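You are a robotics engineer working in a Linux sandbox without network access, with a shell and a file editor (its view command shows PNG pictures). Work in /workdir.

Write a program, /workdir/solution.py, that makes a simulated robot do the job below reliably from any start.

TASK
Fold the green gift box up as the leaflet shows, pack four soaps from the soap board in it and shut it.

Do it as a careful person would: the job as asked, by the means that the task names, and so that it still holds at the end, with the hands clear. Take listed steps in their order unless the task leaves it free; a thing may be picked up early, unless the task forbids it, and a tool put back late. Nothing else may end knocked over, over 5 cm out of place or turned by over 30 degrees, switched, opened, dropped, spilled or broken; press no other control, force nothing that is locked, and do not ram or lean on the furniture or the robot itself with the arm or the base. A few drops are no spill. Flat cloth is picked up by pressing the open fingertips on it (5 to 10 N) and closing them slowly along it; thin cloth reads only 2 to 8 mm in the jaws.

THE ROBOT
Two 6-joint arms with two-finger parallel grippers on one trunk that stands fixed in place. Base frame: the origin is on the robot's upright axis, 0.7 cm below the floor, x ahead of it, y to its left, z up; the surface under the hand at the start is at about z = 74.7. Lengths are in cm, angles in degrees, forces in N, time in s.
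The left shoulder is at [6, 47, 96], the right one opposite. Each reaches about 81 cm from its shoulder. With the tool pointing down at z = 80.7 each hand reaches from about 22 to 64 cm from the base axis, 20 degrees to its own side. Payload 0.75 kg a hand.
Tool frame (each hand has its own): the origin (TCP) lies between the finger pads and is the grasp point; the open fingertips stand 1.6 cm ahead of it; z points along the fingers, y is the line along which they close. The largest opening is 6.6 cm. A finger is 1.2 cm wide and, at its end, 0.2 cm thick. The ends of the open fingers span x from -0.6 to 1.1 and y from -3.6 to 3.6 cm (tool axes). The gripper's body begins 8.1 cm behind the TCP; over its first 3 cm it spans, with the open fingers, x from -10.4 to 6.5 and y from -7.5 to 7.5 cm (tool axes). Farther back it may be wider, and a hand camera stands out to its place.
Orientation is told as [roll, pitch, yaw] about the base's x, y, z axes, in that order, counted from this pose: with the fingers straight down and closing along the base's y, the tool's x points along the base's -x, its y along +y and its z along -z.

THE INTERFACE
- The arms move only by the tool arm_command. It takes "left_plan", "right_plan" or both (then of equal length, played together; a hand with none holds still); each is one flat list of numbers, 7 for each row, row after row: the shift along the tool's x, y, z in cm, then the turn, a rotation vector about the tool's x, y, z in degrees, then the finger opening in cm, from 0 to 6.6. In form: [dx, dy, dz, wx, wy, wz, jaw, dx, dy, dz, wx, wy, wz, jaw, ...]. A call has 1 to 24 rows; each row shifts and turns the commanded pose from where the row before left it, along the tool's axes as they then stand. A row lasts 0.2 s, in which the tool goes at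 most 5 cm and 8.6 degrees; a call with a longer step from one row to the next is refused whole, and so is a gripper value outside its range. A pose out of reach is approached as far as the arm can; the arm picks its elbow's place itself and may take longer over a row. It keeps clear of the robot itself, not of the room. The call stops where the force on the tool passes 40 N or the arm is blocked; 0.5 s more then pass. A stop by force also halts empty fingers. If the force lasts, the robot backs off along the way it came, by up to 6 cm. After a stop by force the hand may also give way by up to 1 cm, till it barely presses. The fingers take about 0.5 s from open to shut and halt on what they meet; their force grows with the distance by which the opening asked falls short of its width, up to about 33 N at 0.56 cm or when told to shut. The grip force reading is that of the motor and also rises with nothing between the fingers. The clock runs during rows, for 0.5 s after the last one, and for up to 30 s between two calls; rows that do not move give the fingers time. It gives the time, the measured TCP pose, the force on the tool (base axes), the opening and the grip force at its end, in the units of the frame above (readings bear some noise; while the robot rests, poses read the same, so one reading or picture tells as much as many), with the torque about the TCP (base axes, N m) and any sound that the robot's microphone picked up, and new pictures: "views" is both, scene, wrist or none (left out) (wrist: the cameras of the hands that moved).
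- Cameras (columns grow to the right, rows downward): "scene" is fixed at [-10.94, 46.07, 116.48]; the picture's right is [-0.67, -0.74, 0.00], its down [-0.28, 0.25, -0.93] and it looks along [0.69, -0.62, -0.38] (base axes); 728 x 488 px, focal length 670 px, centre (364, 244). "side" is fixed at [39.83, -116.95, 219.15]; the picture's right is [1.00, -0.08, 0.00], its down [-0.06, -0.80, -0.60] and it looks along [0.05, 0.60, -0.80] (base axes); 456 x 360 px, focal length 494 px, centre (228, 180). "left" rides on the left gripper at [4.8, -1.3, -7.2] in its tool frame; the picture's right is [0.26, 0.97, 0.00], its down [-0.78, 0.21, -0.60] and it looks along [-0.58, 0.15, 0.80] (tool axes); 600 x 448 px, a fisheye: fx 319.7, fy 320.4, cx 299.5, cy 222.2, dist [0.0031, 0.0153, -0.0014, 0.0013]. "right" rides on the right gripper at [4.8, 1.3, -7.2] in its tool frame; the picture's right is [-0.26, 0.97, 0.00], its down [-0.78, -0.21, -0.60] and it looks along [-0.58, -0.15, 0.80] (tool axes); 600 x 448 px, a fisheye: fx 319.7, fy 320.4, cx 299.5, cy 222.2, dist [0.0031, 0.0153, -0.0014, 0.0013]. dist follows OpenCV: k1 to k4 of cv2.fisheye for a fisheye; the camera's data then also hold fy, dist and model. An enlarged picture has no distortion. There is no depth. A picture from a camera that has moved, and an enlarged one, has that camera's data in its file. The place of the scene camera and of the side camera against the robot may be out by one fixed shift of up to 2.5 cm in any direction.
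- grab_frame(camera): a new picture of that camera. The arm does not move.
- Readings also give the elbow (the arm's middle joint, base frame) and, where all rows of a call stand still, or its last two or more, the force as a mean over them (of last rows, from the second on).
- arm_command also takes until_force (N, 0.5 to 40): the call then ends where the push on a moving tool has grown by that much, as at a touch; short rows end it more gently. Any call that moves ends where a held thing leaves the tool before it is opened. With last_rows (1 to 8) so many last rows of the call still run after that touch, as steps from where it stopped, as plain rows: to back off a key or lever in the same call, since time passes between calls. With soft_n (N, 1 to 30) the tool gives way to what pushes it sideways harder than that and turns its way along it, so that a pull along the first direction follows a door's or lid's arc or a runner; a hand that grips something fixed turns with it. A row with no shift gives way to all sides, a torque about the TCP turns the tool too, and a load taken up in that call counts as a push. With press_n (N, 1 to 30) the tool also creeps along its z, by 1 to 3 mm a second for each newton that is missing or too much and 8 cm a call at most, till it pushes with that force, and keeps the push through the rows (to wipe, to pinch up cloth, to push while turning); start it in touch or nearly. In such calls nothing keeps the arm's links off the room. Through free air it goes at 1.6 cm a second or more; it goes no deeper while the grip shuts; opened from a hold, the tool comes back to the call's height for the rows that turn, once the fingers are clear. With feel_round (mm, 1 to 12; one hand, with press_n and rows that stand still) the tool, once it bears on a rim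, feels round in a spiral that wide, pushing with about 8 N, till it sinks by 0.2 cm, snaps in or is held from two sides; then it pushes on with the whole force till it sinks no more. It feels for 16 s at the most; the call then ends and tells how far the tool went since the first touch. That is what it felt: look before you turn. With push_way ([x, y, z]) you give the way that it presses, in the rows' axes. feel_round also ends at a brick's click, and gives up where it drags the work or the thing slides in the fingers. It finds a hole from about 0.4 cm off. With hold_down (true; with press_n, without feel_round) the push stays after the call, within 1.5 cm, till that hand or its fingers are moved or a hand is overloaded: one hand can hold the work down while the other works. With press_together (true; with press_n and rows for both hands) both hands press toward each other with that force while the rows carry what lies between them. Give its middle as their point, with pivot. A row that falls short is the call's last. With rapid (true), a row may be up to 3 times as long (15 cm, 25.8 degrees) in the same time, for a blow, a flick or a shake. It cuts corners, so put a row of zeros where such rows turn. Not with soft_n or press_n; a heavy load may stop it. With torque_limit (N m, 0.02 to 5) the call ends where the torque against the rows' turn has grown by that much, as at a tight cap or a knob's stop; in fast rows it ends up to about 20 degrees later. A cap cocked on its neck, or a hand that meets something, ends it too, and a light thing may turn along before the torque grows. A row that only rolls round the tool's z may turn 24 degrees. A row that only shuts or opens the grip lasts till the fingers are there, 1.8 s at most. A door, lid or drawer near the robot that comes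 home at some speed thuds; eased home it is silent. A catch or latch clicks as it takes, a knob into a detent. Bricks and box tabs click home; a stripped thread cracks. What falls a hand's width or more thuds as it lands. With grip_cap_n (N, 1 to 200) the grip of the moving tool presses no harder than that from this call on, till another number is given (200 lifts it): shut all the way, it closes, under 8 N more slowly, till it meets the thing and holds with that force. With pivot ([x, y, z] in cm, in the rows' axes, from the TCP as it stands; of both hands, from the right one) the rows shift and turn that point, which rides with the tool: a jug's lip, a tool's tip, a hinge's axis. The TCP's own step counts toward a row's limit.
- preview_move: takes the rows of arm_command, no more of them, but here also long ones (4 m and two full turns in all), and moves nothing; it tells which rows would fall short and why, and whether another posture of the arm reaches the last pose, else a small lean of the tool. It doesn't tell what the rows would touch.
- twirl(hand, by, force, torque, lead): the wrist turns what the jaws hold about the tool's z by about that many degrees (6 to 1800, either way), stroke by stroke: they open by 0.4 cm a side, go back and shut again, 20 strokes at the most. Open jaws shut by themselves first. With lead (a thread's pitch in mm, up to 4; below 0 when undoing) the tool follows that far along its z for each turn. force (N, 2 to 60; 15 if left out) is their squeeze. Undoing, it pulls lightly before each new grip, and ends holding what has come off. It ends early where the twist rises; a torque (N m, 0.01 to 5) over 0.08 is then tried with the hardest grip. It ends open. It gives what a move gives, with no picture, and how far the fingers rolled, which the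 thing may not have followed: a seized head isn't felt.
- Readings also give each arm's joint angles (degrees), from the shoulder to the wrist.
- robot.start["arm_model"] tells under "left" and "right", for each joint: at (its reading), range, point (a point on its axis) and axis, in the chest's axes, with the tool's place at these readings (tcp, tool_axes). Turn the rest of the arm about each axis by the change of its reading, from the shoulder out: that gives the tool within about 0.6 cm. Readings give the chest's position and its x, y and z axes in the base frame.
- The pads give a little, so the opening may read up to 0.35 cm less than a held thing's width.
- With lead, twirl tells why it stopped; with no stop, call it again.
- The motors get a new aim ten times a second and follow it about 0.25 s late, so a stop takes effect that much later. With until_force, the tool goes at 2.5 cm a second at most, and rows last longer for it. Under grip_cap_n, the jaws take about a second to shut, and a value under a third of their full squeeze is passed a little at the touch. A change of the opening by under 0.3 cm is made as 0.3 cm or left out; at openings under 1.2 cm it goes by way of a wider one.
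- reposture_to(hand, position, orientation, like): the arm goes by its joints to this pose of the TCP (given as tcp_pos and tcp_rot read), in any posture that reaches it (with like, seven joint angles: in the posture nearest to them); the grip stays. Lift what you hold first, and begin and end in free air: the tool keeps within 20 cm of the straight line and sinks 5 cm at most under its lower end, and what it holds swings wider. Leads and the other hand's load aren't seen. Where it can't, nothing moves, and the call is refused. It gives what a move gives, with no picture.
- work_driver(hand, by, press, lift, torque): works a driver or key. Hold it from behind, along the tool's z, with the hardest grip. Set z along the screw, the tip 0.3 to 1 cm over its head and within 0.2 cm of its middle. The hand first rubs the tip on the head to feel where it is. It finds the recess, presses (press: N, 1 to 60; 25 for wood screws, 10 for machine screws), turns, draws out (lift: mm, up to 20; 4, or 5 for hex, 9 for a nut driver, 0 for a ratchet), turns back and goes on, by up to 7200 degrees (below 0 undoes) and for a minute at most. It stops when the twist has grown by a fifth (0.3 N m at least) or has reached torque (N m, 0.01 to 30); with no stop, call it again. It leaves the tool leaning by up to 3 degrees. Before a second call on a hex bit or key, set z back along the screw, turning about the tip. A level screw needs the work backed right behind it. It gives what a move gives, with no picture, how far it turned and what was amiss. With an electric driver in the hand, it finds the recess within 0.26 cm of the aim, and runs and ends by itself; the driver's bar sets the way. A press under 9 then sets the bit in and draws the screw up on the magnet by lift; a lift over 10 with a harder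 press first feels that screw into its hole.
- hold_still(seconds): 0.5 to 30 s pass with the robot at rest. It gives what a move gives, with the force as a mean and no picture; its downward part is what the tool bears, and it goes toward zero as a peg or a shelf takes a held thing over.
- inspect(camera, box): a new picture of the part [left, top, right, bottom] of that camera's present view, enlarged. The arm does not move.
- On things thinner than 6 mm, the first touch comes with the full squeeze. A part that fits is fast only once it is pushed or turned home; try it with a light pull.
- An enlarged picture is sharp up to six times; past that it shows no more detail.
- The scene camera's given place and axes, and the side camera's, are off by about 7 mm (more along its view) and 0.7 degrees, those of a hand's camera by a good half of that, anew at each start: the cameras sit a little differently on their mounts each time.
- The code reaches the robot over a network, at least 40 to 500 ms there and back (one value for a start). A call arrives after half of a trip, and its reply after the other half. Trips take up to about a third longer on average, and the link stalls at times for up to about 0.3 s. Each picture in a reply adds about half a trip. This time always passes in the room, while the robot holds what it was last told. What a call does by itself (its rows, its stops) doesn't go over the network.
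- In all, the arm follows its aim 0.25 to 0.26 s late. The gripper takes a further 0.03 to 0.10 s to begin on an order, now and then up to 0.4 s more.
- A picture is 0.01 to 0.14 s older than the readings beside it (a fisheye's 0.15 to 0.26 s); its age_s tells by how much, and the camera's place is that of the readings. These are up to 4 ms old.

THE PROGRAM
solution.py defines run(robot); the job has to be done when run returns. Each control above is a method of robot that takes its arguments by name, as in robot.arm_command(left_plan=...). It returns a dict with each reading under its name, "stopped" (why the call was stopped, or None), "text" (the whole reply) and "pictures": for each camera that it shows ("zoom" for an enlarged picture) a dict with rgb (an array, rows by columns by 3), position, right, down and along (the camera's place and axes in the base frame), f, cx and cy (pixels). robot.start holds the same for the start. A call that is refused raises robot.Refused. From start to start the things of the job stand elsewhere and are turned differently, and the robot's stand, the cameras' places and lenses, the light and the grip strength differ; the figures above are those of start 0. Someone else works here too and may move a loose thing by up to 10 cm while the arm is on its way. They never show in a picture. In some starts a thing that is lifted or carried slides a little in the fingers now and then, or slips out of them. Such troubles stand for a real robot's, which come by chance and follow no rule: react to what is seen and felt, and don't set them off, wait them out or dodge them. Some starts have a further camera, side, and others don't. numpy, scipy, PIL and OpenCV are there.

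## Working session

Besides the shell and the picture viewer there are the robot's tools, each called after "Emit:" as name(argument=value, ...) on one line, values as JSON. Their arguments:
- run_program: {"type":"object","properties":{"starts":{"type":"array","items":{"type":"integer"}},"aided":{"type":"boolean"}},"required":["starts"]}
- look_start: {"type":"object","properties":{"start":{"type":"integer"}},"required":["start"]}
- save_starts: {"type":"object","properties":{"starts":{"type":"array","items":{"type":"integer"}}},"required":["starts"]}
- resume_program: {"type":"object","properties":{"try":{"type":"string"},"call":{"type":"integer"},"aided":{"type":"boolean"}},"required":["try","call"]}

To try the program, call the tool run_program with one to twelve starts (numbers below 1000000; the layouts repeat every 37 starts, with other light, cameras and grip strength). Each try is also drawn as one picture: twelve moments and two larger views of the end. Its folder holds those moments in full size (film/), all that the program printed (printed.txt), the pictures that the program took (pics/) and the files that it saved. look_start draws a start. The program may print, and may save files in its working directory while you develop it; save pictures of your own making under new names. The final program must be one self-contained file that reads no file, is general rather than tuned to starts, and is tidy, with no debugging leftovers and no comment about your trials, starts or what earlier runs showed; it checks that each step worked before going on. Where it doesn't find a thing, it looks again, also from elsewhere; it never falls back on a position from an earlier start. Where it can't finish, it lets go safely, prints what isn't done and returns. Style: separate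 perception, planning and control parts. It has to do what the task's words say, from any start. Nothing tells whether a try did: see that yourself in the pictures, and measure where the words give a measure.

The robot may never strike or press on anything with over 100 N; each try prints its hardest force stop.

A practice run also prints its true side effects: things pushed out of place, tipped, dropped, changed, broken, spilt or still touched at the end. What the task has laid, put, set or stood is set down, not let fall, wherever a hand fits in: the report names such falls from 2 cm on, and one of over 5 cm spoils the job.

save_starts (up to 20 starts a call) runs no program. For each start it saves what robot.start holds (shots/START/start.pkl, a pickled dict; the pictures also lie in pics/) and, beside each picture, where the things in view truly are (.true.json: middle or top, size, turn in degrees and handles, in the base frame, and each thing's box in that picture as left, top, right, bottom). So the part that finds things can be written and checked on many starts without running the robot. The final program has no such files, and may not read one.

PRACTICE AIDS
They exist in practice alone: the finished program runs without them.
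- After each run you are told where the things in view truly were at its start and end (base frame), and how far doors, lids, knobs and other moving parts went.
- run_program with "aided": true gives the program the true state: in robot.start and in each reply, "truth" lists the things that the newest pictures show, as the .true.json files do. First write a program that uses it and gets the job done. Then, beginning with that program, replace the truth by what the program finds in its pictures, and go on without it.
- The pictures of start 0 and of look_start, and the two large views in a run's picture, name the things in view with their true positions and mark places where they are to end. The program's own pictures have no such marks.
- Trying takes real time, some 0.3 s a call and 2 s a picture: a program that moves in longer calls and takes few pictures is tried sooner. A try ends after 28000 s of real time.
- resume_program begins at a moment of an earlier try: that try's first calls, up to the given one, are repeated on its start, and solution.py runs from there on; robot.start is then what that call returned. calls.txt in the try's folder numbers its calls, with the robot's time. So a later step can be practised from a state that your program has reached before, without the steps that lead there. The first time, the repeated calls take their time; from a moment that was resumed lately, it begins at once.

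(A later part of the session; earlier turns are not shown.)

```bash
cd /workdir; cat src/10_geometry.py src/20_box.py src/30_vision.py
```

```text
from collections import namedtuple
from itertools import product

import cv2
import numpy as np
from scipy.spatial import ConvexHull
from scipy.spatial.transform import Rotation

# ======================================================================================
# Geometry (cm and degrees; a pose is a 4 x 4 matrix)
# ======================================================================================

EX, EY, EZ = np.eye(3)
DOWN = np.diag([-1.0, 1.0, -1.0])
HANDS = ("left", "right")


def sind(a):
    return np.sin(np.radians(a))


def cosd(a):
    return np.cos(np.radians(a))


def atand(y, x):
    return np.degrees(np.arctan2(y, x))


def wrap(a):
    return (a + 180.0) % 360.0 - 180.0


def length(v):
    return np.linalg.norm(v, axis=-1)


def unit(v):
    v = np.asarray(v, float)
    return v / (length(v)[..., None] + 1e-12)


def turn(vector):
    """Rotation matrix of a rotation vector."""
    x, y, z = np.radians(vector)
    angle = (x * x + y * y + z * z) ** 0.5 + 1e-12
    k = np.array([[0, -z, y], [z, 0, -x], [-y, x, 0]]) / angle
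    return np.eye(3) + np.sin(angle) * k + (1 - np.cos(angle)) * k @ k


def turn_vector(rotation):
    return Rotation.from_matrix(rotation).as_rotvec(degrees=True)


def pose(rotation=None, place=(0, 0, 0)):
    T = np.eye(4)
    if rotation is not None:
        T[:3, :3] = rotation
    T[:3, 3] = place
    return T


def shift(x=0.0, y=0.0, z=0.0):
    return pose(None, (x, y, z))


def flat_pose(x, y, yaw, z=0.0):
    return pose(turn(EZ * yaw), (x, y, z))


def yaw_of(T):
    return atand(T[1, 0], T[0, 0])


def about(point, vector):
    """The rigid motion that turns by a rotation vector about a point."""
    R = turn(vector)
    return pose(R, np.asarray(point) - R @ point)


def inverse(T):
    return pose(T[:3, :3].T, -T[:3, :3].T @ T[:3, 3])


def apply(T, points):
    return np.asarray(points, float) @ T[:3, :3].T + T[:3, 3]


def apply_each(poses, points):
    return points @ np.swapaxes(poses[..., :3, :3], -1, -2) + poses[..., None, :3, 3]


def blend(A, B, t):
    R = A[:3, :3] @ turn(turn_vector(A[:3, :3].T @ B[:3, :3]) * t)
    return pose(R, A[:3, 3] * (1 - t) + B[:3, 3] * t)


def separation(A, B):
    """Distance and angle between two poses."""
    cosine = (np.trace(A[:3, :3].T @ B[:3, :3]) - 1) / 2
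    return length(A[:3, 3] - B[:3, 3]), np.degrees(np.arccos(np.clip(cosine, -1, 1)))


class Kinematics:
    """One six-joint arm. Joint angles are counted as for the right arm."""

    JOINTS = [0, 1, 3, 4, 5, 6]

    def __init__(self, start, hand):
        model = start["arm_model"][hand]
        points = np.array(model["point"])
        self.sign = np.array([1, 1, 1, 1, 1, 1] if hand == "right" else [-1, 1, 1, -1, 1, -1])
        self.limits = np.sort(np.array(model["range"])[self.JOINTS] * self.sign[:, None])
        self.shoulder = points[1] + np.round(start["chest position"], 1)
        upper = points[3] - points[1]
        self.upper = length(upper)
        self.fore = length(points[5] - points[3])
        self.hand = length(points[5] - model["tcp"])
        heading = model["at"][0] * self.sign[0]
        self.crook = atand(upper @ turn(EZ * heading)[:, 0], upper[2]) - model["at"][1]

    def links(self, q):
        """Tool pose, elbow, wrist and the six joint axes."""
        waist = turn(EZ * q[0])
        lean = q[1] + self.crook
        elbow = self.shoulder + waist @ [sind(lean), 0, cosd(lean)] * self.upper
        fore = waist @ turn(EY * (q[1] + q[2]))
        wrist = elbow + fore[:, 2] * self.fore
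        rolled = fore @ turn(EZ * q[3])
        tool = rolled @ turn(EY * q[4]) @ turn(EZ * q[5])
        axes = np.array([EZ, waist[:, 1], waist[:, 1], fore[:, 2], rolled[:, 1], tool[:, 2]])
        return pose(tool, wrist + tool[:, 2] * self.hand), elbow, wrist, axes

    def forward(self, q):
        return self.links(q)[0]

    def jacobian(self, q):
        """Shift of the TCP and turn of the tool for one degree of each joint."""
        T, elbow, wrist, axes = self.links(q)
        centres = np.array([self.shoulder, self.shoulder, elbow, wrist, wrist, wrist])
        return np.c_[np.radians(np.cross(axes, T[:3, 3] - centres)), axes].T

    def postures(self, poses):
        """Joint angles, with the wrist bent downward, and the reach to spare for any number of poses."""
        d = poses[..., :3, 3] - poses[..., :3, 2] * self.hand - self.shoulder
        cosine = (length(d) ** 2 - self.upper ** 2 - self.fore ** 2) / (2 * self.upper * self.fore)
        bend = np.degrees(np.arccos(np.clip(cosine, -1, 1)))
        lean = atand(length(d[..., :2]), d[..., 2]) - atand(self.fore * sind(bend), self.upper + self.fore * cosd(bend))
        heading = atand(d[..., 1], d[..., 0])
        x, y, z = np.moveaxis(poses[..., :3, :3], (-2, -1), (0, 1))
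        x, y = x * cosd(heading) + y * sind(heading), y * cosd(heading) - x * sind(heading)
        x, z = x * cosd(lean + bend) - z * sind(lean + bend), x * sind(lean + bend) + z * cosd(lean + bend)
        wrist = atand(y[2], x[2]), atand(np.hypot(x[2], y[2]), z[2]), atand(z[1], -z[0])
        q = np.stack([heading, lean - self.crook, bend + self.crook, *wrist], -1)
        return q, self.upper + self.fore - length(d)

    def solve(self, T):
        return self.postures(T)[0]


class Solid:
    """A convex body, given by its corners."""

    def __init__(self, corners):
        self.corners = np.array(list(corners), float)
        self.planes = np.unique(np.round(ConvexHull(self.corners).equations, 3), axis=0)

    def distance(self, points):
        return (np.tensordot(self.planes[:, :3], points, (1, -1)).T + self.planes[:, 3]).T.max(0)


# ======================================================================================
# The gift box: panels and creases, as they lie in the flat blank
# ======================================================================================
# The box's frame is in the middle of its floor: x runs along the front wall, y towards it.

CARD = 0.3
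SIDE_X, EAR_Y, FRONT_Y, WALL = 9.65, 7.82, 8.15, 5.52
INNER_Y, WING_X, FLAP_Y = 14.33, 9.15, -29.0
SOAP = np.array([6.8, 4.4, 2.0])


class Panel:
    """A convex piece of card, hinged to its parent. Its cut edge is an open polyline."""

    def __init__(self, name, parent, pivot, outward, corners, cuts=None):
        self.name, self.parent = name, parent
        self.pivot, self.outward = np.r_[pivot, 0.0], np.r_[outward, 0.0]
        self.axis = np.cross(self.outward, EZ)
        self.corners = np.array(corners, float)
        self.middle = self.corners.mean(0)
        self.normals = self._normals(self.corners, np.roll(self.corners, -1, 0))
        self.bounds = (self.normals * self.corners).sum(1)
        self.cuts = [np.array(c, float) for c in ([corners] if cuts is None else cuts)]

    def _normals(self, starts, ends):
        normals = unit(ends - starts)[:, ::-1] * [1, -1]
        return normals * np.sign(((starts - self.middle) * normals).sum())

    def outside(self, points):
        """How far points of the panel's plane lie outside its outline."""
        return (points[..., :2] @ self.normals.T - self.bounds).max(-1)

    def rim(self, step):
        """Points along the cut edges and the crease, with their outward directions."""
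        points, normals = [], []
        for line in self.cuts + ([self.corners[[-1, 0]]] if self.parent else []):
            for a, b, normal in zip(line, line[1:], self._normals(line[:-1], line[1:])):
                count = int(length(b - a) / step - 0.5)
                points += list(np.linspace(a, b, count + 2)[1:-1])
                normals += [normal] * count
        return np.reshape(points, (-1, 2)), np.reshape(normals, (-1, 2))

    def surface(self, step):
        """Points spread over the panel."""
        low, high = self.corners.min(0) + 0.25, self.corners.max(0) - 0.25
        axes = [np.linspace(a, b, int((b - a) / step + 1.7)) for a, b in zip(low, high)]
        points = np.stack(np.meshgrid(*axes, [0.0]), -1).reshape(-1, 3)
        return points[self.outside(points) < 0.1]


def make_panels():
    def strip(name, parent, y0, y1, half):
        corners = [(half, y0), (half, y1), (-half, y1), (-half, y0)]
        return Panel(name, parent, (0, y0), (0, np.sign(y1 - y0)), corners, [corners[:2], corners[2:]])

    def mirrored(half):
        return half + [(-x, y) for x, y in half[::-1]]

    top = FRONT_Y + WALL
    inner = [(9.36, INNER_Y), (9.08, 19.68)]
    tabs = [(6.95, 19.68), (6.95, 19.98), (3.8, 19.98), (3.8, 19.68)]
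    panels = [
        Panel("floor", None, (0, 0), (0, 1), mirrored([(SIDE_X, -FRONT_Y), (SIDE_X, FRONT_Y)]), []),
        strip("front", "floor", FRONT_Y, top, 9.8),
        strip("top", "front", top, INNER_Y, 9.4),
        Panel("inner", "top", (0, INNER_Y), (0, 1), mirrored(inner), [mirrored(inner + tabs)]),
        strip("back", "floor", -FRONT_Y, -top, 9.6),
        Panel("lid", "back", (0, -top), (0, -1), mirrored([(WING_X, -top), (WING_X, FLAP_Y)]), []),
        Panel("flap", "lid", (0, FLAP_Y), (0, -1), mirrored([(8.62, FLAP_Y), (7.48, -33.5)]))]
    side = np.array([(SIDE_X, -7.85), (15.11, -7.85), (15.11, 7.85), (SIDE_X, 7.85)])
    ear = np.array([(9.97, EAR_Y), (9.97, 13.82), (13.91, 13.82), (14.92, 11.82), (14.92, EAR_Y)])
    wing = np.array([(WING_X, -14.3), (9.9, -14.42), (10.9, -14.95), (11.86, -16.0), (12.88, -17.6),
                     (13.79, -19.45), (13.79, -26.4), (WING_X, -28.2)])
    for s in (-1, 1):
        panels.append(Panel(("side", s), "floor", (s * SIDE_X, 0), (s, 0), side * [s, 1]))
        panels.append(Panel(("wing", s), "lid", (s * WING_X, -22.9), (s, 0), wing * [s, 1]))
        panels += [Panel(("ear", s, t), ("side", s), (s * 12.45, t * EAR_Y), (0, t), ear * [s, t]) for t in (-1, 1)]
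    return {p.name: p for p in panels}


PANELS = make_panels()
CREASES = [name for name in PANELS if name != "floor"]


def lineage(name):
    """The creases between the floor and a panel."""
    return [] if name == "floor" else [name] + lineage(PANELS[name].parent)


class Box:
    """Where the box is and how far each crease is folded."""

    def __init__(self, frame, folds=None):
        self.frame = frame
        self.folds = {**dict.fromkeys(CREASES, 0.0), **(folds or {})}
        self.poses = {"floor": frame}
        for name in CREASES:
            p = PANELS[name]
            self.poses[name] = self.poses[p.parent] @ about(p.pivot, p.axis * self.folds[name])

    def folded(self, folds):
        return Box(self.frame, {**self.folds, **folds})

    def placed(self, frame):
        return Box(frame, self.folds)

    def surface(self, step, names=PANELS):
        return np.vstack([apply(self.poses[name], PANELS[name].surface(step)) for name in names])

    def hides(self, points, eye):
        """Which points the card hides from an eye."""
        hidden = np.zeros(len(points), bool)
        for name, T in self.poses.items():
            local, viewer = apply(inverse(T), points), apply(inverse(T), eye)
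            share = local[:, 2] / (local[:, 2] - viewer[2] + 1e-9)
            crossing = local + share[:, None] * (viewer - local)
            hidden |= (share > 0) & (share < 1) & (PANELS[name].outside(crossing) < 0.15)
        return hidden


# ======================================================================================
# Perception: cameras
# ======================================================================================

class Camera:
    """A camera's mount, with the corrections that calibration has found.

    The first six corrections shift and turn the camera on its mount; the last six are
    the offsets of the joint encoders of the arm that carries it.
    """

    def __init__(self, picture, arm=None):
        axes = np.array([picture[k] for k in ("right", "down", "along")]).T
        given = pose(Rotation.from_matrix(axes).as_matrix(), picture["position"])
        self.arm = arm
        self.mount = inverse(arm.reading) @ given if arm else given
        self.correction = np.zeros(12)
        self.doubt = np.array([0.3] * 6 + [0.7, 0.5, 0.5, 2.5, 2.5, 2.5] if arm else [1.5] * 3 + [0.6] * 9)

    def on_mount(self):
        return self.mount @ pose(turn(self.correction[3:6]), self.correction[:3])

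    def correct(self, correction):
        self.correction = correction
        if self.arm:
            self.arm.offset = correction[6:]


class View:
    """One picture, with the lens and the place from which it was taken."""

    def __init__(self, camera, picture):
        self.camera = camera
        self.joints = camera.arm.joints.copy() if camera.arm else None
        self.focal = np.array([picture["f"], picture.get("fy", picture["f"])])
        self.size = np.array(picture["rgb"].shape[1::-1])
        self.dist = picture["dist"] if picture.get("model") == "fisheye" else None
        self.centre = np.array([picture["cx"], picture["cy"]]) - (0.5 if self.dist is None else 0)
        self.rgb = cv2.GaussianBlur(np.asarray(picture["rgb"], np.float32), (0, 0), 0.8)

    @property
    def pose(self):
        arm = self.camera.arm
        return (arm.kin.forward(self.joints + arm.offset) if arm else np.eye(4)) @ self.camera.on_mount()

    def _radius(self, angle):
        return angle * np.polyval([*self.dist[::-1], 1], angle ** 2)

    def project(self, points):
        local = apply(inverse(self.pose), points)
        if self.dist is None:
            return self.centre + self.focal * local[..., :2] / np.maximum(local[..., 2:], 1e-3)
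        angle = np.arctan2(length(local[..., :2]), local[..., 2])
        return self.centre + self.focal * unit(local[..., :2]) * self._radius(angle)[..., None]

    def shows(self, pixels, margin=2):
        inside = ((pixels > margin) & (pixels < self.size - 1 - margin)).all(-1)
        return inside & (length((pixels - self.centre) / self.focal) < 1.08)

    def colours(self, pixels):
        flat = np.asarray(pixels, np.float32).reshape(-1, 2)
        grid = np.resize(flat, (len(flat) // 1024 + 1, 1024, 2))
        found = cv2.remap(self.rgb, grid, None, cv2.INTER_LINEAR).reshape(-1, 3)[:len(flat)]
        return found.reshape(*pixels.shape[:-1], 3) * self.shows(pixels)[..., None]

    def sensitivity(self, points, slopes):
        """How measures with these slopes at these points change with the camera's corrections."""
        T = self.pose
        columns = np.zeros((len(points), 12))
        columns[:, :3] = slopes @ T[:3, :3]
        columns[:, 3:6] = np.radians(np.cross(points - T[:3, 3], slopes)) @ T[:3, :3]
        if self.camera.arm:
            kin, q = self.camera.arm.kin, self.joints + self.camera.arm.offset
            levers = np.radians(np.cross(points - kin.forward(q)[:3, 3], slopes))
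            columns[:, 6:] = np.c_[slopes, levers] @ kin.jacobian(q)
        return -columns


def is_green(rgb):
    r, g, b = np.moveaxis(rgb, -1, 0)
    return (g - r > 0.1 * (g + r + 30)) & (g - b > 0.04 * (g + b))


def is_dark(rgb):
    """The robot's own parts, or nothing seen."""
    return (rgb.max(-1) < 75) & ~is_green(rgb)


# ======================================================================================
# Perception: the box
# ======================================================================================

def search_box(views, box, centre, span, turns):
    """The place within a span of a centre at which the box covers most green, and its score."""
    points = box.placed(np.eye(4)).surface(2.5)
    levels, level_of = np.unique(np.round(points[:, 2] / 1.5), return_inverse=True)
    extent = int(span + 38)
    cells = np.arange(-extent, extent + 1.0)
    grid = np.stack(np.meshgrid(cells + centre[0], cells + centre[1], levels * 1.5 + centre[2], indexing="ij"), -1)
    votes, seen = np.zeros(grid.shape[:3]), np.full(grid.shape[:3], 0.3)
    for view in views:
        rgb = view.colours(view.project(grid))
        votes += np.where(is_green(rgb), 1.0, -1.0) * ~is_dark(rgb)
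        seen += ~is_dark(rgb)
    votes /= seen
    steps = np.arange(-int(span), int(span) + 1) + extent
    best = -np.inf, None
    for yaw in turns:
        offsets = np.round(points @ turn(EZ * yaw).T).astype(int)
        score = sum(votes[steps[0] + x:steps[-1] + x + 1, steps[0] + y:steps[-1] + y + 1, level]
                    for (x, y, _), level in zip(offsets, level_of)) / len(points)
        i, j = np.unravel_index(score.argmax(), score.shape)
        if score[i, j] > best[0]:
            best = score[i, j], flat_pose(*grid[steps[i], steps[j], 0, :2], yaw, centre[2])
    return box.placed(best[1]), best[0]


RIMS = {name: panel.rim(0.5) for name, panel in PANELS.items()}
RIM_CREASES = np.vstack([np.tile([c in lineage(name) for c in CREASES], (len(RIMS[name][0]), 1)) for name in PANELS])


def find_steps(view, pixels, ways, reach):
    """How far along each way from each pixel the green ends, where it clearly does."""
    along = np.arange(-reach - 2.5, reach + 2.6, 0.5)
    rgb = view.colours(pixels[:, None] + ways[:, None] * along[:, None])
    green, tint = is_green(rgb), rgb[..., 1] - rgb[..., 0]
    beyond = rgb[:, 10:]
    plain = ~green[:, 10:] & (~is_dark(beyond) | (beyond[..., 0] > 1.35 * beyond[..., 2] + 3))
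    drop = (tint[:, 4:-6] - tint[:, 6:-4]) * (green[:, :-10] & plain)
    along = along[5:-5]
    peak = np.clip((drop * (1 - 0.5 * np.abs(along) / reach)).argmax(1), 1, len(along) - 2)
    before, at, after = (drop[np.arange(len(peak)), peak + k] for k in (-1, 0, 1))
    found = (at > 3) & (at >= np.maximum(before, after)) & (np.minimum(before, after) > 0)
    return along[peak] + 0.25 * (before - after) / np.minimum(before - 2 * at + after, -1e-6), found


def edge_equations(view, box, reach):
    """Misses of the box's edges in a view (pixels), and their change with box and camera."""
    eye = view.pose[:3, 3]
    points, outward, tangents = [], [], []
    for name, T in box.poses.items():
        places, normals = RIMS[name]
        face = np.sign((eye - T[:3, 3]) @ T[:3, 2]) * CARD / 2
        points.append(apply(T, np.c_[places, np.full(len(places), face)]))
        outward.append(normals @ T[:3, :2].T)
        tangents.append(np.cross(T[:3, 2], outward[-1]))
    points, outward, tangents = np.vstack(points), np.vstack(outward), np.vstack(tangents)
    pixels = view.project(points)
    motion = np.stack([view.project(points + 0.01 * e) - pixels for e in np.eye(3)], -1) / 0.01
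    ways = unit(np.einsum("nij,nj->ni", motion, tangents))[:, ::-1] * [1, -1]
    slopes = np.einsum("ni,nij->nj", ways, motion)
    facing = (slopes * outward).sum(1)
    ways, slopes = ways * np.sign(facing)[:, None], slopes * np.sign(facing)[:, None]
    misses, found = find_steps(view, pixels, ways, reach)
    found &= view.shows(pixels) & (np.abs(facing) > 1.5) & ~box.hides(points, eye)
    points, slopes = points[found], slopes[found]
    pivots = [(box.frame[:3, 3], EZ)] + [(apply(box.poses[c], PANELS[c].pivot), box.poses[c][:3, :3] @ PANELS[c].axis)
                                         for c in CREASES]
    turning = np.radians(np.array([np.cross(points - pivot, slopes) @ axis for pivot, axis in pivots]).T)
    turning[:, 1:] *= RIM_CREASES[found]
    return misses[found], np.c_[slopes, turning], view.sensitivity(points, slopes)


def fit_box(views, box, loose=None, calibrate=False, reaches=(40, 25, 14, 8, 4, 3)):
    """Fit the box's edges to the views.

    loose tells by how many degrees each crease may be off. With calibrate, the table's
    height and the cameras' corrections are fitted as well. Gives the box, the doubt that
    is left (x, y, z, yaw, creases) and the number of edge points that agree with it.
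    """
    cameras = list({id(v.camera): v.camera for v in views}.values())
    first = np.r_[box.frame[:3, 3], yaw_of(box.frame), [box.folds[c] for c in CREASES]]
    doubt = np.r_[3, 3, 1.0 if calibrate else 1e-3, 10, [(loose or {}).get(c, 1e-3) for c in CREASES]]
    count = len(first)
    state = np.r_[first, np.ravel([c.correction if calibrate else np.zeros(12) for c in cameras])]
    first = np.r_[first, np.zeros(12 * len(cameras))]
    doubt = np.r_[doubt, np.ravel([c.doubt * (1 if calibrate else 0.05) for c in cameras])]
    for reach in reaches:
        normal, pull, support = np.diag(doubt ** -2.0), (first - state) / doubt ** 2, 0
        for view in views:
            scale = reach if view.camera.arm else max(2.5, reach / 2)
            misses, by_box, by_camera = edge_equations(view, box, scale)
            own = count + 12 * cameras.index(view.camera) + np.arange(12)
            if not calibrate:
                misses = misses - by_camera @ state[own]
            J = np.zeros((len(misses), len(state)))
            J[:, :count], J[:, own] = by_box, by_camera
            weights = 1 / (1 + (4 * misses / scale) ** 2) ** 1.5 / (0.3 * scale) ** 2
            normal += J.T @ (J * weights[:, None])
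            pull += J.T @ (misses * weights)
            support += int((np.abs(misses) < 1.5).sum())
        state = state + np.linalg.solve(normal, pull)
        box = Box(flat_pose(*state[:2], state[3], state[2]), dict(zip(CREASES, state[4:count])))
        if calibrate:
            for camera, correction in zip(cameras, state[count:].reshape(-1, 12)):
                camera.correct(correction)
    return box, np.sqrt(np.diag(np.linalg.inv(normal)))[:count], support
```

```bash
cd /workdir; cat src/40_room.py src/50_arm.py
```

```text
# ======================================================================================
# Planning: room for the hands
# ======================================================================================

WIDE, TIP = 6.6, 1.6
FINGER = Solid([*product((-0.4, 0.85), (0, 0.2), (TIP,)), *product((-1.4, 1.4), (1.8,), (-1.5,)),
                *product((-2.8, 2.8), (0.7, 2.7), (-4.8,)), *product((-2, 2), (0.7, 2.7), (-7.4,))])
HOUSING = [Solid([*product((-1.7, 1.7), (-7.6, 7.6), (-7.3,)), *product((-3, 3), (-7.6, 7.6), (-9.7,))]),
           Solid(product((3.8, 6.5), (-2.6, 2.6), (-6.9, -9.7))),
           Solid(product((-4, 2.5), (-3.8, 3.8), (-9.7, -22))),
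           Solid((x, y, z) for y in (-2.1, 2.1) for x, z in ((-10.4, -9.5), (-11.6, -11.8), (-7.3, -13.7), (-4, -11)))]
HOUSING_POINTS = np.vstack([solid.corners for solid in HOUSING])
PLATFORM = Solid(product((-30, 18.3), (-70, 70), (70, 84.3)))


def hand_points(jaws):
    """The corners of the gripper at these openings, in the tool's frame; the fingers come first."""
    one = FINGER.corners + np.asarray(jaws)[..., None, None] * EY / 2
    housing = np.broadcast_to(HOUSING_POINTS, (*np.shape(jaws), *HOUSING_POINTS.shape))
    return np.concatenate([one, one * [1, -1, 1], housing], -2)


def hand_distance(T, jaw, points, fingers=True):
    """How near the gripper comes to any of the points."""
    local = apply(inverse(T), points)
    local = local[length(local - [0, 0, -9]) < 19]
    near = [solid.distance(local).min(initial=5) for solid in HOUSING]
    if fingers:
        local[:, 1] = np.abs(local[:, 1]) - jaw / 2
        near.append(FINGER.distance(local).min(initial=5))
    return min(near)


Way = namedtuple("Way", "pose jaw wrench", defaults=[np.zeros(6)])
Phase = namedtuple("Phase", "ways step grip touching pause", defaults=[2.5, None, True, 0])


def touch(R, point, finger=0, jaw=0.0, force=(0, 0, 0), squeeze=0.0):
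    """The waypoint that puts a fingertip (0: the middle between the two) on a point."""
    lever = R @ [0.25, finger * jaw / 2, TIP]
    return Way(pose(R, point - lever), max(0.0, jaw - squeeze), np.r_[force, np.cross(lever, force)])


def moved(T, way):
    return Way(T @ way.pose, way.jaw, (way.wrench.reshape(2, 3) @ T[:3, :3].T).ravel())


def raised(way, height):
    return Way(shift(z=height) @ way.pose, way.jaw)


def withdrawn(way, distance):
    return Way(way.pose @ shift(z=-distance), way.jaw)


def upright(closing):
    """The tool pointing down, with its fingers closing along a level direction."""
    return np.c_[np.cross(closing, -EZ), closing, -EZ]


def leaning(towards, angle):
    """The turn that tips the wrist towards a level direction."""
    return turn(np.cross(EZ, unit(towards)) * angle)


class Room:
    """The table's height and the things that the hands keep clear of."""

    def __init__(self, table, solids):
        self.table, self.solids = table, [PLATFORM, *solids]

    def spare(self, kin, poses, jaws):
        """The room that an arm has at each pose, in cm; below 0 it cannot be there."""
        q, reach = kin.postures(poses)
        joints = np.minimum(q - kin.limits[:, 0], kin.limits[:, 1] - q).min(-1)
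        points = apply_each(poses, hand_points(jaws))
        housing = points[..., -len(HOUSING_POINTS):, 2].min(-1) - self.table
        return np.min([reach - 0.8, (joints - 6) / 4, (q[..., 4] - 12) / 4, 4 * (housing - 0.5),
                       *(solid.distance(points).min(-1) - 0.3 for solid in self.solids)], 0)


# ======================================================================================
# Control: the arms
# ======================================================================================

class Arm:
    """Turns true tool poses into rows, allowing for encoder offsets, sag and friction.

    A joint trails its command by a fixed play against its last motion. A Kalman filter
    learns that play, the sag and the error of the assumed commanded pose from free moves.
    """

    PLAY = np.array([0.2, 1.15, 0.3, 0.13, 0.32, 0.25])
    SAG = np.array([0.0, 0.55, 0.3, 0.0, 0.0, 0.0])
    STIFFNESS = np.array([2.5, 7.0, 4.5, 1.2, 2.0, 0.6])
    NOISE = np.array([0.07, 0.17, 0.17, 0.12, 0.17, 0.2])

    def __init__(self, start, hand):
        self.hand = hand
        self.kin = Kinematics(start, hand)
        self.offset = np.zeros(6)
        self.read(start)
        self.aim = self.joints.copy()
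        self.jaw = float(np.clip(self.gap, 0, 6.6))
        self.heading = np.zeros(6)
        self.commanded = self.kin.forward(self.joints - self.SAG)
        self.anchor = self.commanded[:3, 3].copy()
        self.state = np.r_[np.zeros(6), self.PLAY, self.SAG]
        self.spread = np.diag(np.r_[[0.2] * 6, self.PLAY * 0.25, 0.05, 0.3, 0.2, 0.1, 0.1, 0.1] ** 2)

    def read(self, reply):
        name = self.hand + "_"
        R = Rotation.from_euler("xyz", reply[name + "tcp_rot"], degrees=True).as_matrix() @ DOWN
        self.reading = pose(R, reply[name + "tcp_pos"])
        q = np.array(reply[name + "joint angles"])[Kinematics.JOINTS] * self.kin.sign
        J = self.kin.jacobian(q)[:3]
        miss = self.reading[:3, 3] - self.kin.forward(q)[:3, 3]
        self.joints = q + J.T @ np.linalg.solve(J @ J.T + 0.01 * np.eye(3), miss)
        self.gap = reply[name + "finger_gap"]
        self.force = np.array(reply[name + "wrist_force"])

    @property
    def pose(self):
        """Where the tool truly is."""
        return self.kin.forward(self.joints + self.offset)

    @property
    def goal(self):
        """The true pose that the tool was last sent to."""
        return self.kin.forward(self.aim + self.offset)

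    def _lag_model(self, q):
        arm = self.kin.forward(q)[:3, 3] - self.anchor
        carry = np.eye(6)
        carry[:3, 3:] = np.radians(np.cross(np.eye(3), arm)).T
        J = self.kin.jacobian(q)
        to_joints = np.linalg.solve(J.T @ J + 1e-3 * np.eye(6), J.T)
        return np.c_[to_joints @ carry, -np.diag(self.heading), np.eye(6)]

    def row(self, q_true, jaw, wrench):
        """The row that brings the joints to these true angles, pushing with a wrench (N, N cm)."""
        q = q_true - self.offset
        J = self.kin.jacobian(q)
        strain = (np.degrees(wrench[:3] @ J[:3]) + wrench[3:] @ J[3:]) / 100 / self.STIFFNESS
        self.heading = np.clip(self.heading + (q - self.aim) / 0.12, -1, 1)
        self.heading = np.clip(self.heading + 2 * strain / (0.25 + 0.25 * self.PLAY), -1, 1)
        self.aim, self.jaw = q, float(np.clip(jaw, 0, 6.6))
        step = inverse(self.commanded) @ self.kin.forward(q + strain - self._lag_model(q) @ self.state)
        move, spin = step[:3, 3], turn_vector(step[:3, :3])
        move = move * min(1, 4.95 / (length(move) + 1e-9))
        spin = spin * min(1, 8.55 / (length(spin) + 1e-9))
        self.commanded = self.commanded @ pose(turn(spin), move)
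        return [float(x) for x in (*move, *spin, self.jaw)]

    def learn(self):
        """Update the lag model after a move that ended in free air."""
        H = self._lag_model(self.aim)
        noise = self.NOISE + self.PLAY * (1 - np.abs(self.heading))
        self.spread += np.diag(np.r_[[0] * 12, self.NOISE * 0.15] ** 2)
        gain = self.spread @ H.T @ np.linalg.inv(H @ self.spread @ H.T + np.diag(noise ** 2))
        self.state += gain @ np.clip(self.joints - self.aim, -4 * noise, 4 * noise)
        self.spread -= gain @ H @ self.spread

    def resynchronise(self):
        """After a stop the commanded pose is known only roughly: start from the readings."""
        self.aim = self.joints.copy()
        self.heading[:] = 0
        self.state[:6] = 0
        self.commanded = self.kin.forward(self.joints - self.state[12:])
        self.anchor = self.commanded[:3, 3].copy()
        self.spread[:6, :] = self.spread[:, :6] = 0
        self.spread[:6, :6] = np.eye(6)
```

```bash
cd /workdir; cat dev/x.py; echo ------; cat dev/e.py; echo -----; cat dev/dry.py dev/fit1.py dev/load.py mont.py summ.py mk.sh
```

```text
import pickle,builtins
np.set_printoptions(precision=2,suppress=True,linewidth=200)
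_log=open('log.txt','w')
def print(*a): builtins.print(*a,file=_log,flush=True)
def keep(r,name): pickle.dump(r,open(name+'.pkl','wb'))
def tr(r):
    o=[]
    for t in r.get('truth',[]):
        if t['name']=='green gift box': o.insert(0,f"box{t['centre']} {t['yaw']%360-180} t{t['tilt']}")
        elif 'now' in t: o.append(''.join(w[0] for w in t['name'].split()[3:]).ljust(2,'_')+'=%d'%t['now'])
    new=[x for x in o[:1]+sorted(o[1:]) if _last.get(x[:3])!=x];_last.update({x[:3]:x for x in o});return ' '.join(new)
_last={}
def true_box(r):
    th={t['name'][15:]:t for t in r['truth'] if t['name'].startswith('green')}
    M={'back wall':(0,-8.16),'right side':(-9.65,0),'left side':(9.65,0),'front wall':(0,8.15)}
    A=np.array([M[k] for k in M if k in th]+[(0,0)]);Bq=np.array([th[k]['pivot'][:2] for k in M if k in th]+[th['']['centre'][:2]])
    a=A-A.mean(0);b=Bq-Bq.mean(0);an=atand((a[:,0]*b[:,1]-a[:,1]*b[:,0]).sum(),(a*b).sum())
    return flat_pose(*(Bq.mean(0)-turn(EZ*an)[:2,:2]@A.mean(0)),an,(np.mean(th['']['foot_top_z'])+th['']['centre'][2])/2)
class Bot:
    def __init__(s,robot):
        s.robot=robot;s.r=robot.start;s.n=0
        s.a={h:Arm(s.r,h) for h in HANDS}
        s.cam={k:Camera(p,s.a.get(k)) for k,p in s.r['pictures'].items()};s.cams={k:{a:b for a,b in p.items() if a!='rgb'} for k,p in s.r['pictures'].items()};s.W=np.eye(4)
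    def save(s):
        pickle.dump((s.n,{h:{k:v for k,v in a.__dict__.items() if k!='kin'} for h,a in s.a.items()},{k:(c.mount,c.correction,c.doubt) for k,c in s.cam.items()},s.cams,s.W),open('st%03d.pkl'%s.n,'wb'))
    def load(s,run,n):
        s.n,d,cs,s.cams,s.W=pickle.load(open('/workdir/runs/%s/st%03d.pkl'%(run,n),'rb'))
        for h in d: s.a[h].__dict__.update(d[h])
        for k in cs:
            c=s.cam[k]=Camera.__new__(Camera);c.arm=s.a.get(k);c.mount,c.correction,c.doubt=cs[k]
        return s
    def views(s): return [View(s.cam[k],p) for k,p in s.r['pictures'].items()]
    def B(s): return s.W@true_box(s.r)
    def park(s,h,jaw=6.6): return (pose(turn(EZ*(-20 if h=='left' else 20))@DOWN,[34,32 if h=='left' else -32,100]),jaw)
    def calibrate(s):
        V=s.views();box,sc=search_box(V,Box(np.eye(4)),[42,0,74.2],45,np.arange(0,360,4.));rng=np.random.default_rng(0);s.quiet=1
        for h,o in (('right','left'),('left','right')):
            s.go(**{o:s.park(o)});a=s.a[h];qs=[]
            while len(qs)<10:
                q=rng.uniform([-90,-20,20,-50,25,-120],[90,60,120,50,110,120]);T,e,w,_=a.kin.links(q);C=T@s.cam[h].mount
                d=(box.frame[2,3]-C[2,3])/C[2,2];p=apply(inverse(box.frame),C[:3,3]+d*C[:3,2]);t=apply(inverse(box.frame),T[:3,3])
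                if 15<d<35 and abs(p[0])<10 and -25<p[1]<15 and t[2]>9 and t[0]<8 and w[0]<box.frame[0,3]+8 and T[0,3]>28 and w[0]>22 and w[2]>95 and T[2,2]<-.55: qs.append(q)
            for q in sorted(qs,key=lambda q:q[5]):
                q0=a.aim+a.offset
                s.go(**{h:[(a.kin.forward(q0+(q-q0)*k),6.6) for k in (.25,.5,.75,1,1,1)]},views='wrist');V+=s.views()
        s.go(left=s.park('left'))
        box,dbt,n=fit_box(V,box,calibrate=True,reaches=(50,40,30,20,12,8,4,3,3));s.W=box.frame@inverse(true_box(s.r));s.quiet=0
        print('CAL',s.n,n,box.frame[:3,3]-true_box(s.r)[:3,3],yaw_of(s.W),s.cam['left'].correction,s.cam['right'].correction);s.save()
    def zoom(s,P,rad=20,cam='scene'):
        p=s.cams[cam];d=np.array(P)-p['position'];z=d@p['along'];x=p['cx']+p['f']*(d@p['right'])/z;y=p['cy']+p['f']*(d@p['down'])/z;r=p['f']*rad/z
        s.r=s.robot.inspect(camera=cam,box=[int(max(0,x-r)),int(max(0,y-r*.67)),int(min(2*p['cx'],x+r)),int(min(2*p['cy'],y+r*.67))]);s.n+=1;tbox(s);s.save();keep(s.r,'r%03d'%s.n)
    def go(s,left=None,right=None,v=2.5,w=6.,views=None,tag='',free=True,**kw):
        paths={h:p if isinstance(p,list) else [p] for h,p in (('left',left),('right',right)) if p is not None}
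        rows={h:[] for h in paths}
        for i in range(max(map(len,paths.values()))):
            n=1
            for h,p in paths.items():
                d,a=separation(s.a[h].goal,p[min(i,len(p)-1)][0]);n=max(n,int(np.ceil(d/v)),int(np.ceil(a/w)))
            for h,p in paths.items():
                T,j,*f=p[min(i,len(p)-1)];a=s.a[h];A=a.goal;j0=a.jaw;f=f[0] if f else np.zeros(6);f0=getattr(a,'f',np.zeros(6));a.f=f
                for k in range(1,n+1): rows[h].append(a.row(a.kin.solve(blend(A,T,k/n)),j0+(j-j0)*k/n,f0+(f-f0)*k/n))
        N=len(next(iter(rows.values())))
        for i in range(0,N,24):
            args={h+'_plan':[x for r in rows[h][i:i+24] for x in r] for h in rows}
            if views and i+24>=N: args['views']=views
            s.r=s.robot.arm_command(**args,**kw); s.n+=1
            odd=[l for l in s.r['text'].split('\n') if not l.startswith(('left_','right_','chest','clock','truth','stops so far')) and 'joints allow' not in l and 'picture' not in l]
            if odd: print('  !!',[l[:200] for l in odd])
            if s.r['stopped']: break
        for h in HANDS: s.a[h].read(s.r)
        for h in rows:
            a=s.a[h]
            if tag or not getattr(s,'quiet',0): print(s.n,tag,h[0],'e',(a.pose[:3,3]-a.goal[:3,3]).round(1),'F',a.force.round().astype(int),'gap',a.gap,s.r[h+'_finger_force'],tr(s.r))
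            if s.r['stopped'] or 'out of reach' in s.r['text']: a.resynchronise()
            elif free: a.learn()
        tbox(s);s.save()
        if views: keep(s.r,'r%03d'%s.n)
        if 'out of reach' in s.r['text'] and not getattr(s,'lax',0): raise SystemExit
        return s.r
def tipat(R,p,side=0,jaw=0.): return (pose(R,np.array(p)-R@[.25,side*jaw/2,1.6]),jaw)
def setup4(robot):
    b=Bot(robot); b.a['right'].offset=np.array([-0.69,0.08,-0.3,1.37,2.28,-2.47])
    b.cams=pickle.load(open('/workdir/shots/4/start.pkl','rb'))['pictures']
    return b,shift(-.58,.18,.14)@true_box(robot.start)
def tool(lean_dir,lean,yaw):
    "wrist leans toward heading lean_dir by lean; yaw: heading of tool -x"
    return turn(np.cross(EZ,[cosd(lean_dir),sind(lean_dir),0])*lean)@turn(EZ*yaw)@DOWN
def ang(r,n):
    return ([t['now'] for t in r['truth'] if t['name']=='green gift box '+n]+[0])[0]

def at(R,p,side=0,jaw=0.,F=(0,0,0)):
    lever=R@[.25,side*jaw/2,1.6];return pose(R,np.array(p)-lever),jaw,np.r_[F,np.cross(lever,F)]
NAMES={('side',-1):'right side',('side',1):'left side',('wing',-1):'right lid wing',('wing',1):'left lid wing','flap':'lid flap','inner':'inner wall','top':'wall top','front':'front wall','back':'back wall','lid':'lid'}
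for s_ in (-1,1):
    for t_ in (-1,1): NAMES['ear',s_,t_]=('left' if s_>0 else 'right')+(' front' if t_>0 else ' back')+' ear'
def tbox(b):
    d={t['name'][15:]:t['now'] for t in b.r['truth'] if 'now' in t};f=b.cams.setdefault('folds',{});f.update({k:d[v] for k,v in NAMES.items() if v in d});return Box(b.B(),f)
def ready(b,h,Rs,p):
    a=b.a[h];return min(Rs,key=lambda R:abs(a.kin.solve(pose(R,p))[5]))
def drag(b,x,y,yaw,h='right',p=(0,-5)):
    a=b.a[h];B=b.B();G=flat_pose(x,y,yaw,B[2,3]);d=unit(G[:3,3]-B[:3,3])
    Q=lambda B,dz=0,F=(0,0,0):at(B[:3,:3]@DOWN,apply(B,[*p,.1+dz]),0,6.6,F)
    b.go(**{h:[(shift(0,0,6)@a.goal,6.6),Q(B,10),Q(B,1.2)]})
    b.go(**{h:[Q(B),Q(B,0,-10*EZ),Q(B,0,-10*EZ+3*d),Q(G,0,-10*EZ+3*d),Q(G,0,-10*EZ+3*d),Q(G,0,-10*EZ),Q(G,0,-10*EZ),Q(G,8)]},v=1,tag='drag')
------
def run(robot):
    b=Bot(robot).load('044_start4',390);b.quiet=1;b.verb=1;b.least=-3
    do(b,'right',unfold,name='flap',flip=FL,to=55)
    do(b,'left',pin,p=[(-3,7.9,5.5)],lean=[40],head=[90,110],spin=[0,180,90,-90],P=15,views=None)
    for s in FL: do(b,'right',ear,s=s,t=-1,flip=FL,lean=LE,top=152)
    b.go(right=(shift(0,-18,8)@b.a['right'].goal,3));b.go(left=[(b.a['left'].goal,0,b.a['left'].f*1.6)]*2,tag='more',free=False)
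    do(b,'right',backup,s=1,flip=FL,l0=[-15,-25])
    box=tbox(b);hb=box.folds['back'];a=b.a['right'];b.go(right=[(shift(z=8)@a.goal,0)])
    S=lambda st,**k:do(b,'right',shut,spin=0,states=[st],box=box,views=None,direct=True,**k)
    S([(hb,0),(35,0),(50,0),(65,0),(80,0),(89,10),(89,25),(89,40),(89,48)],first=True)
    a=b.a['left'];b.go(left=[(a.goal,0),(shift(0,2,2)@a.goal,0),(shift(0,12,8)@a.goal,0)],tag='away');box=tbox(b)
    S([(89,60)]*2);box=tbox(b);b.zoom(b.B()[:3,3]+[0,0,7],18)
    T=lambda st,**k:do(b,'left',steer,spin=0,states=[st],box=box,views=None,direct=True,**k)
    T([(56,55),(64,65),(64,65)],first=True)
    a=b.a['right'];b.go(right=[(shift(0,-6,4)@a.goal,0)],tag='off');box=tbox(b)
    do(b,'right',pin,p=[(0,-7.5,5.8)],lean=[20],head=[-90],spin=[90,-90],P=25,views=None)
    T([(66,85)]*2,F=7);T([(68,104)]*2,F=12);b.zoom(b.B()[:3,3]+[0,0,5],18);T([(73,104),(79,104),(79,104)],F=12)
    a=b.a['left'];b.go(left=[(a.goal,0),(shift(0,4,1)@a.goal,0),(shift(0,12,8)@a.goal,0)],tag='away');up(b,'right',6,tag='up');b.zoom(b.B()[:3,3]+[0,0,5],18)
    do(b,'right',pin,p=[(0,5,5.5)],lean=[0],head=[-90],spin=[90,-90],P=12,views=None)
    up(b,'right',10,tag='off');b.r=robot.hold_still(seconds=20);b.n+=1;print(tr(b.r));b.zoom(b.B()[:3,3]+[0,0,5],18)
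-----
# dry run of solution.py against a fake robot: dry.py run call
import sys,pickle,os,glob
os.makedirs('/tmp/dry',exist_ok=True);os.chdir('/tmp/dry')
r=pickle.load(open('/workdir/runs/%s/r%03d.pkl'%(sys.argv[1],int(sys.argv[2])),'rb'));r['arm_model']=pickle.load(open('/workdir/shots/4/start.pkl','rb'))['arm_model']
exec(open('/workdir/solution.py').read())
class R:
    start=r
    def __getattr__(s,k): return lambda **kw:r
Arm.learn=lambda s:0
try: run(R())
except SystemExit: builtins.print('EXIT')
builtins.print(''.join(l for l in open('log.txt') if l.startswith('PICK')))
exec(open('/workdir/dev/load.py').read())
import os;os.makedirs('/tmp/dry',exist_ok=True);os.chdir('/tmp/dry');exec(open('/workdir/dev/x.py').read());print=builtins.print
def bot(run,n):
    class R: start=pickle.load(open('/workdir/runs/%s/r%03d.pkl'%(run,n),'rb'))
    R.start['arm_model']=pickle.load(open('/workdir/shots/4/start.pkl','rb'))['arm_model'];return Bot(R).load(run,n)
if __name__=='__main__':
  ims=[]
  for run,n in [('042_start4',299),('042_start4',330),('042_start4',345),('042_start4',359),('043_start4',354),('043_start4',361)]:
    b=bot(run,n);V=b.views();t=tbox(b);t0=time.time();f,d,s=fit_box(V,t,{'flap':10,('wing',1):10,('wing',-1):10},reaches=(20,12,8,4,3))
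    print(n,(apply(f.frame,[0,-23,0])-apply(t.frame,[0,-23,0])),round(yaw_of(f.frame)-yaw_of(t.frame),1),[(round(f.folds[k]-t.folds[k],1)) for k in ('flap',('wing',1),('wing',-1))],d[:4],s,round(time.time()-t0,2))
    im=draw(V[0],t);a=b.a['right']
    for p in V[0].project(apply(a.pose,[[x,k*a.gap/2,TIP] for k in (-1,1) for x in (-.4,.85)])): cv2.circle(im,tuple(np.round(p).astype(int).tolist()),2,(0,0,255),-1)
    ims.append(im)
  sheet(ims,3,520)
import glob,pickle,json,sys,time
for f in sorted(glob.glob('/workdir/src/*.py')): exec(compile(open(f).read(),f,'exec'))
np.set_printoptions(precision=2,suppress=True,linewidth=200)
def draw(view,box,col=(255,0,255),S=1):
    im=np.ascontiguousarray(cv2.resize(view.rgb.astype('u1'),None,fx=S,fy=S)[...,::-1])
    for n,T in box.poses.items():
        P=apply(T,np.c_[RIMS[n][0],np.zeros(len(RIMS[n][0]))]+[0,0,np.sign((view.pose[:3,3]-T[:3,3])@T[:3,2])*.15])
        for q in view.project(P[~box.hides(P,view.pose[:3,3])]):
            if abs(q).max()<2000: cv2.circle(im,tuple(np.round((q+.5)*S-.5).astype(int).tolist()),1,col,-1)
    return im
def sheet(ims,cols,w=500,out='/workdir/pics/m.png'):
    ims=[cv2.resize(i,(w,w*3//4),interpolation=cv2.INTER_AREA) for i in ims]
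    while len(ims)%cols: ims.append(0*ims[0])
    cv2.imwrite(out,np.vstack([np.hstack(ims[i:i+cols]) for i in range(0,len(ims),cols)]))
import sys
from PIL import Image, ImageDraw
def mont(files,out,cols=3,w=None):
    ims=[Image.open(f).convert('RGB') for f in files]
    if w: ims=[im.resize((w,int(im.size[1]*w/im.size[0]))) for im in ims]
    W=max(i.size[0] for i in ims);H=max(i.size[1] for i in ims)
    rows=(len(ims)+cols-1)//cols
    M=Image.new('RGB',(W*cols,H*rows))
    for i,im in enumerate(ims):
        ImageDraw.Draw(im).text((3,3),files[i].split('/')[-1],fill=(255,255,0))
        M.paste(im,(i%cols*W,i//cols*H))
    M.save(out)
if __name__=='__main__':
    mont(sys.argv[4:],sys.argv[1],int(sys.argv[2]),int(sys.argv[3]) or None)
import json,glob,pickle,sys
import numpy as np
for s in sorted(int(p.split('/')[1]) for p in glob.glob('shots/*')):
    th={}
    soaps={}
    for f in glob.glob(f'shots/{s}/pics/*.true.json'):
        for t in json.load(open(f))['things']:
            if t['name']=='soap': soaps[tuple(t['centre'])]=t
            else: th[t['name']]=t
    d=pickle.load(open(f'shots/{s}/start.pkl','rb'))
    b=th['green gift box']; sb=th.get('soap board',{})
    print(s,b['centre'],b['size'],(b['yaw'])%360-180, 'board',sb.get('centre'),sb.get('yaw',0)%180,len(soaps),len(d['pictures']), d['pictures']['scene']['position'],d['pictures'].get('side',{}).get('position'), [k for k in th if 'gift' not in k and 'soap' not in k])
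#!/bin/bash
cd /workdir; cat "$@" > solution.py; python3 -m py_compile solution.py
```

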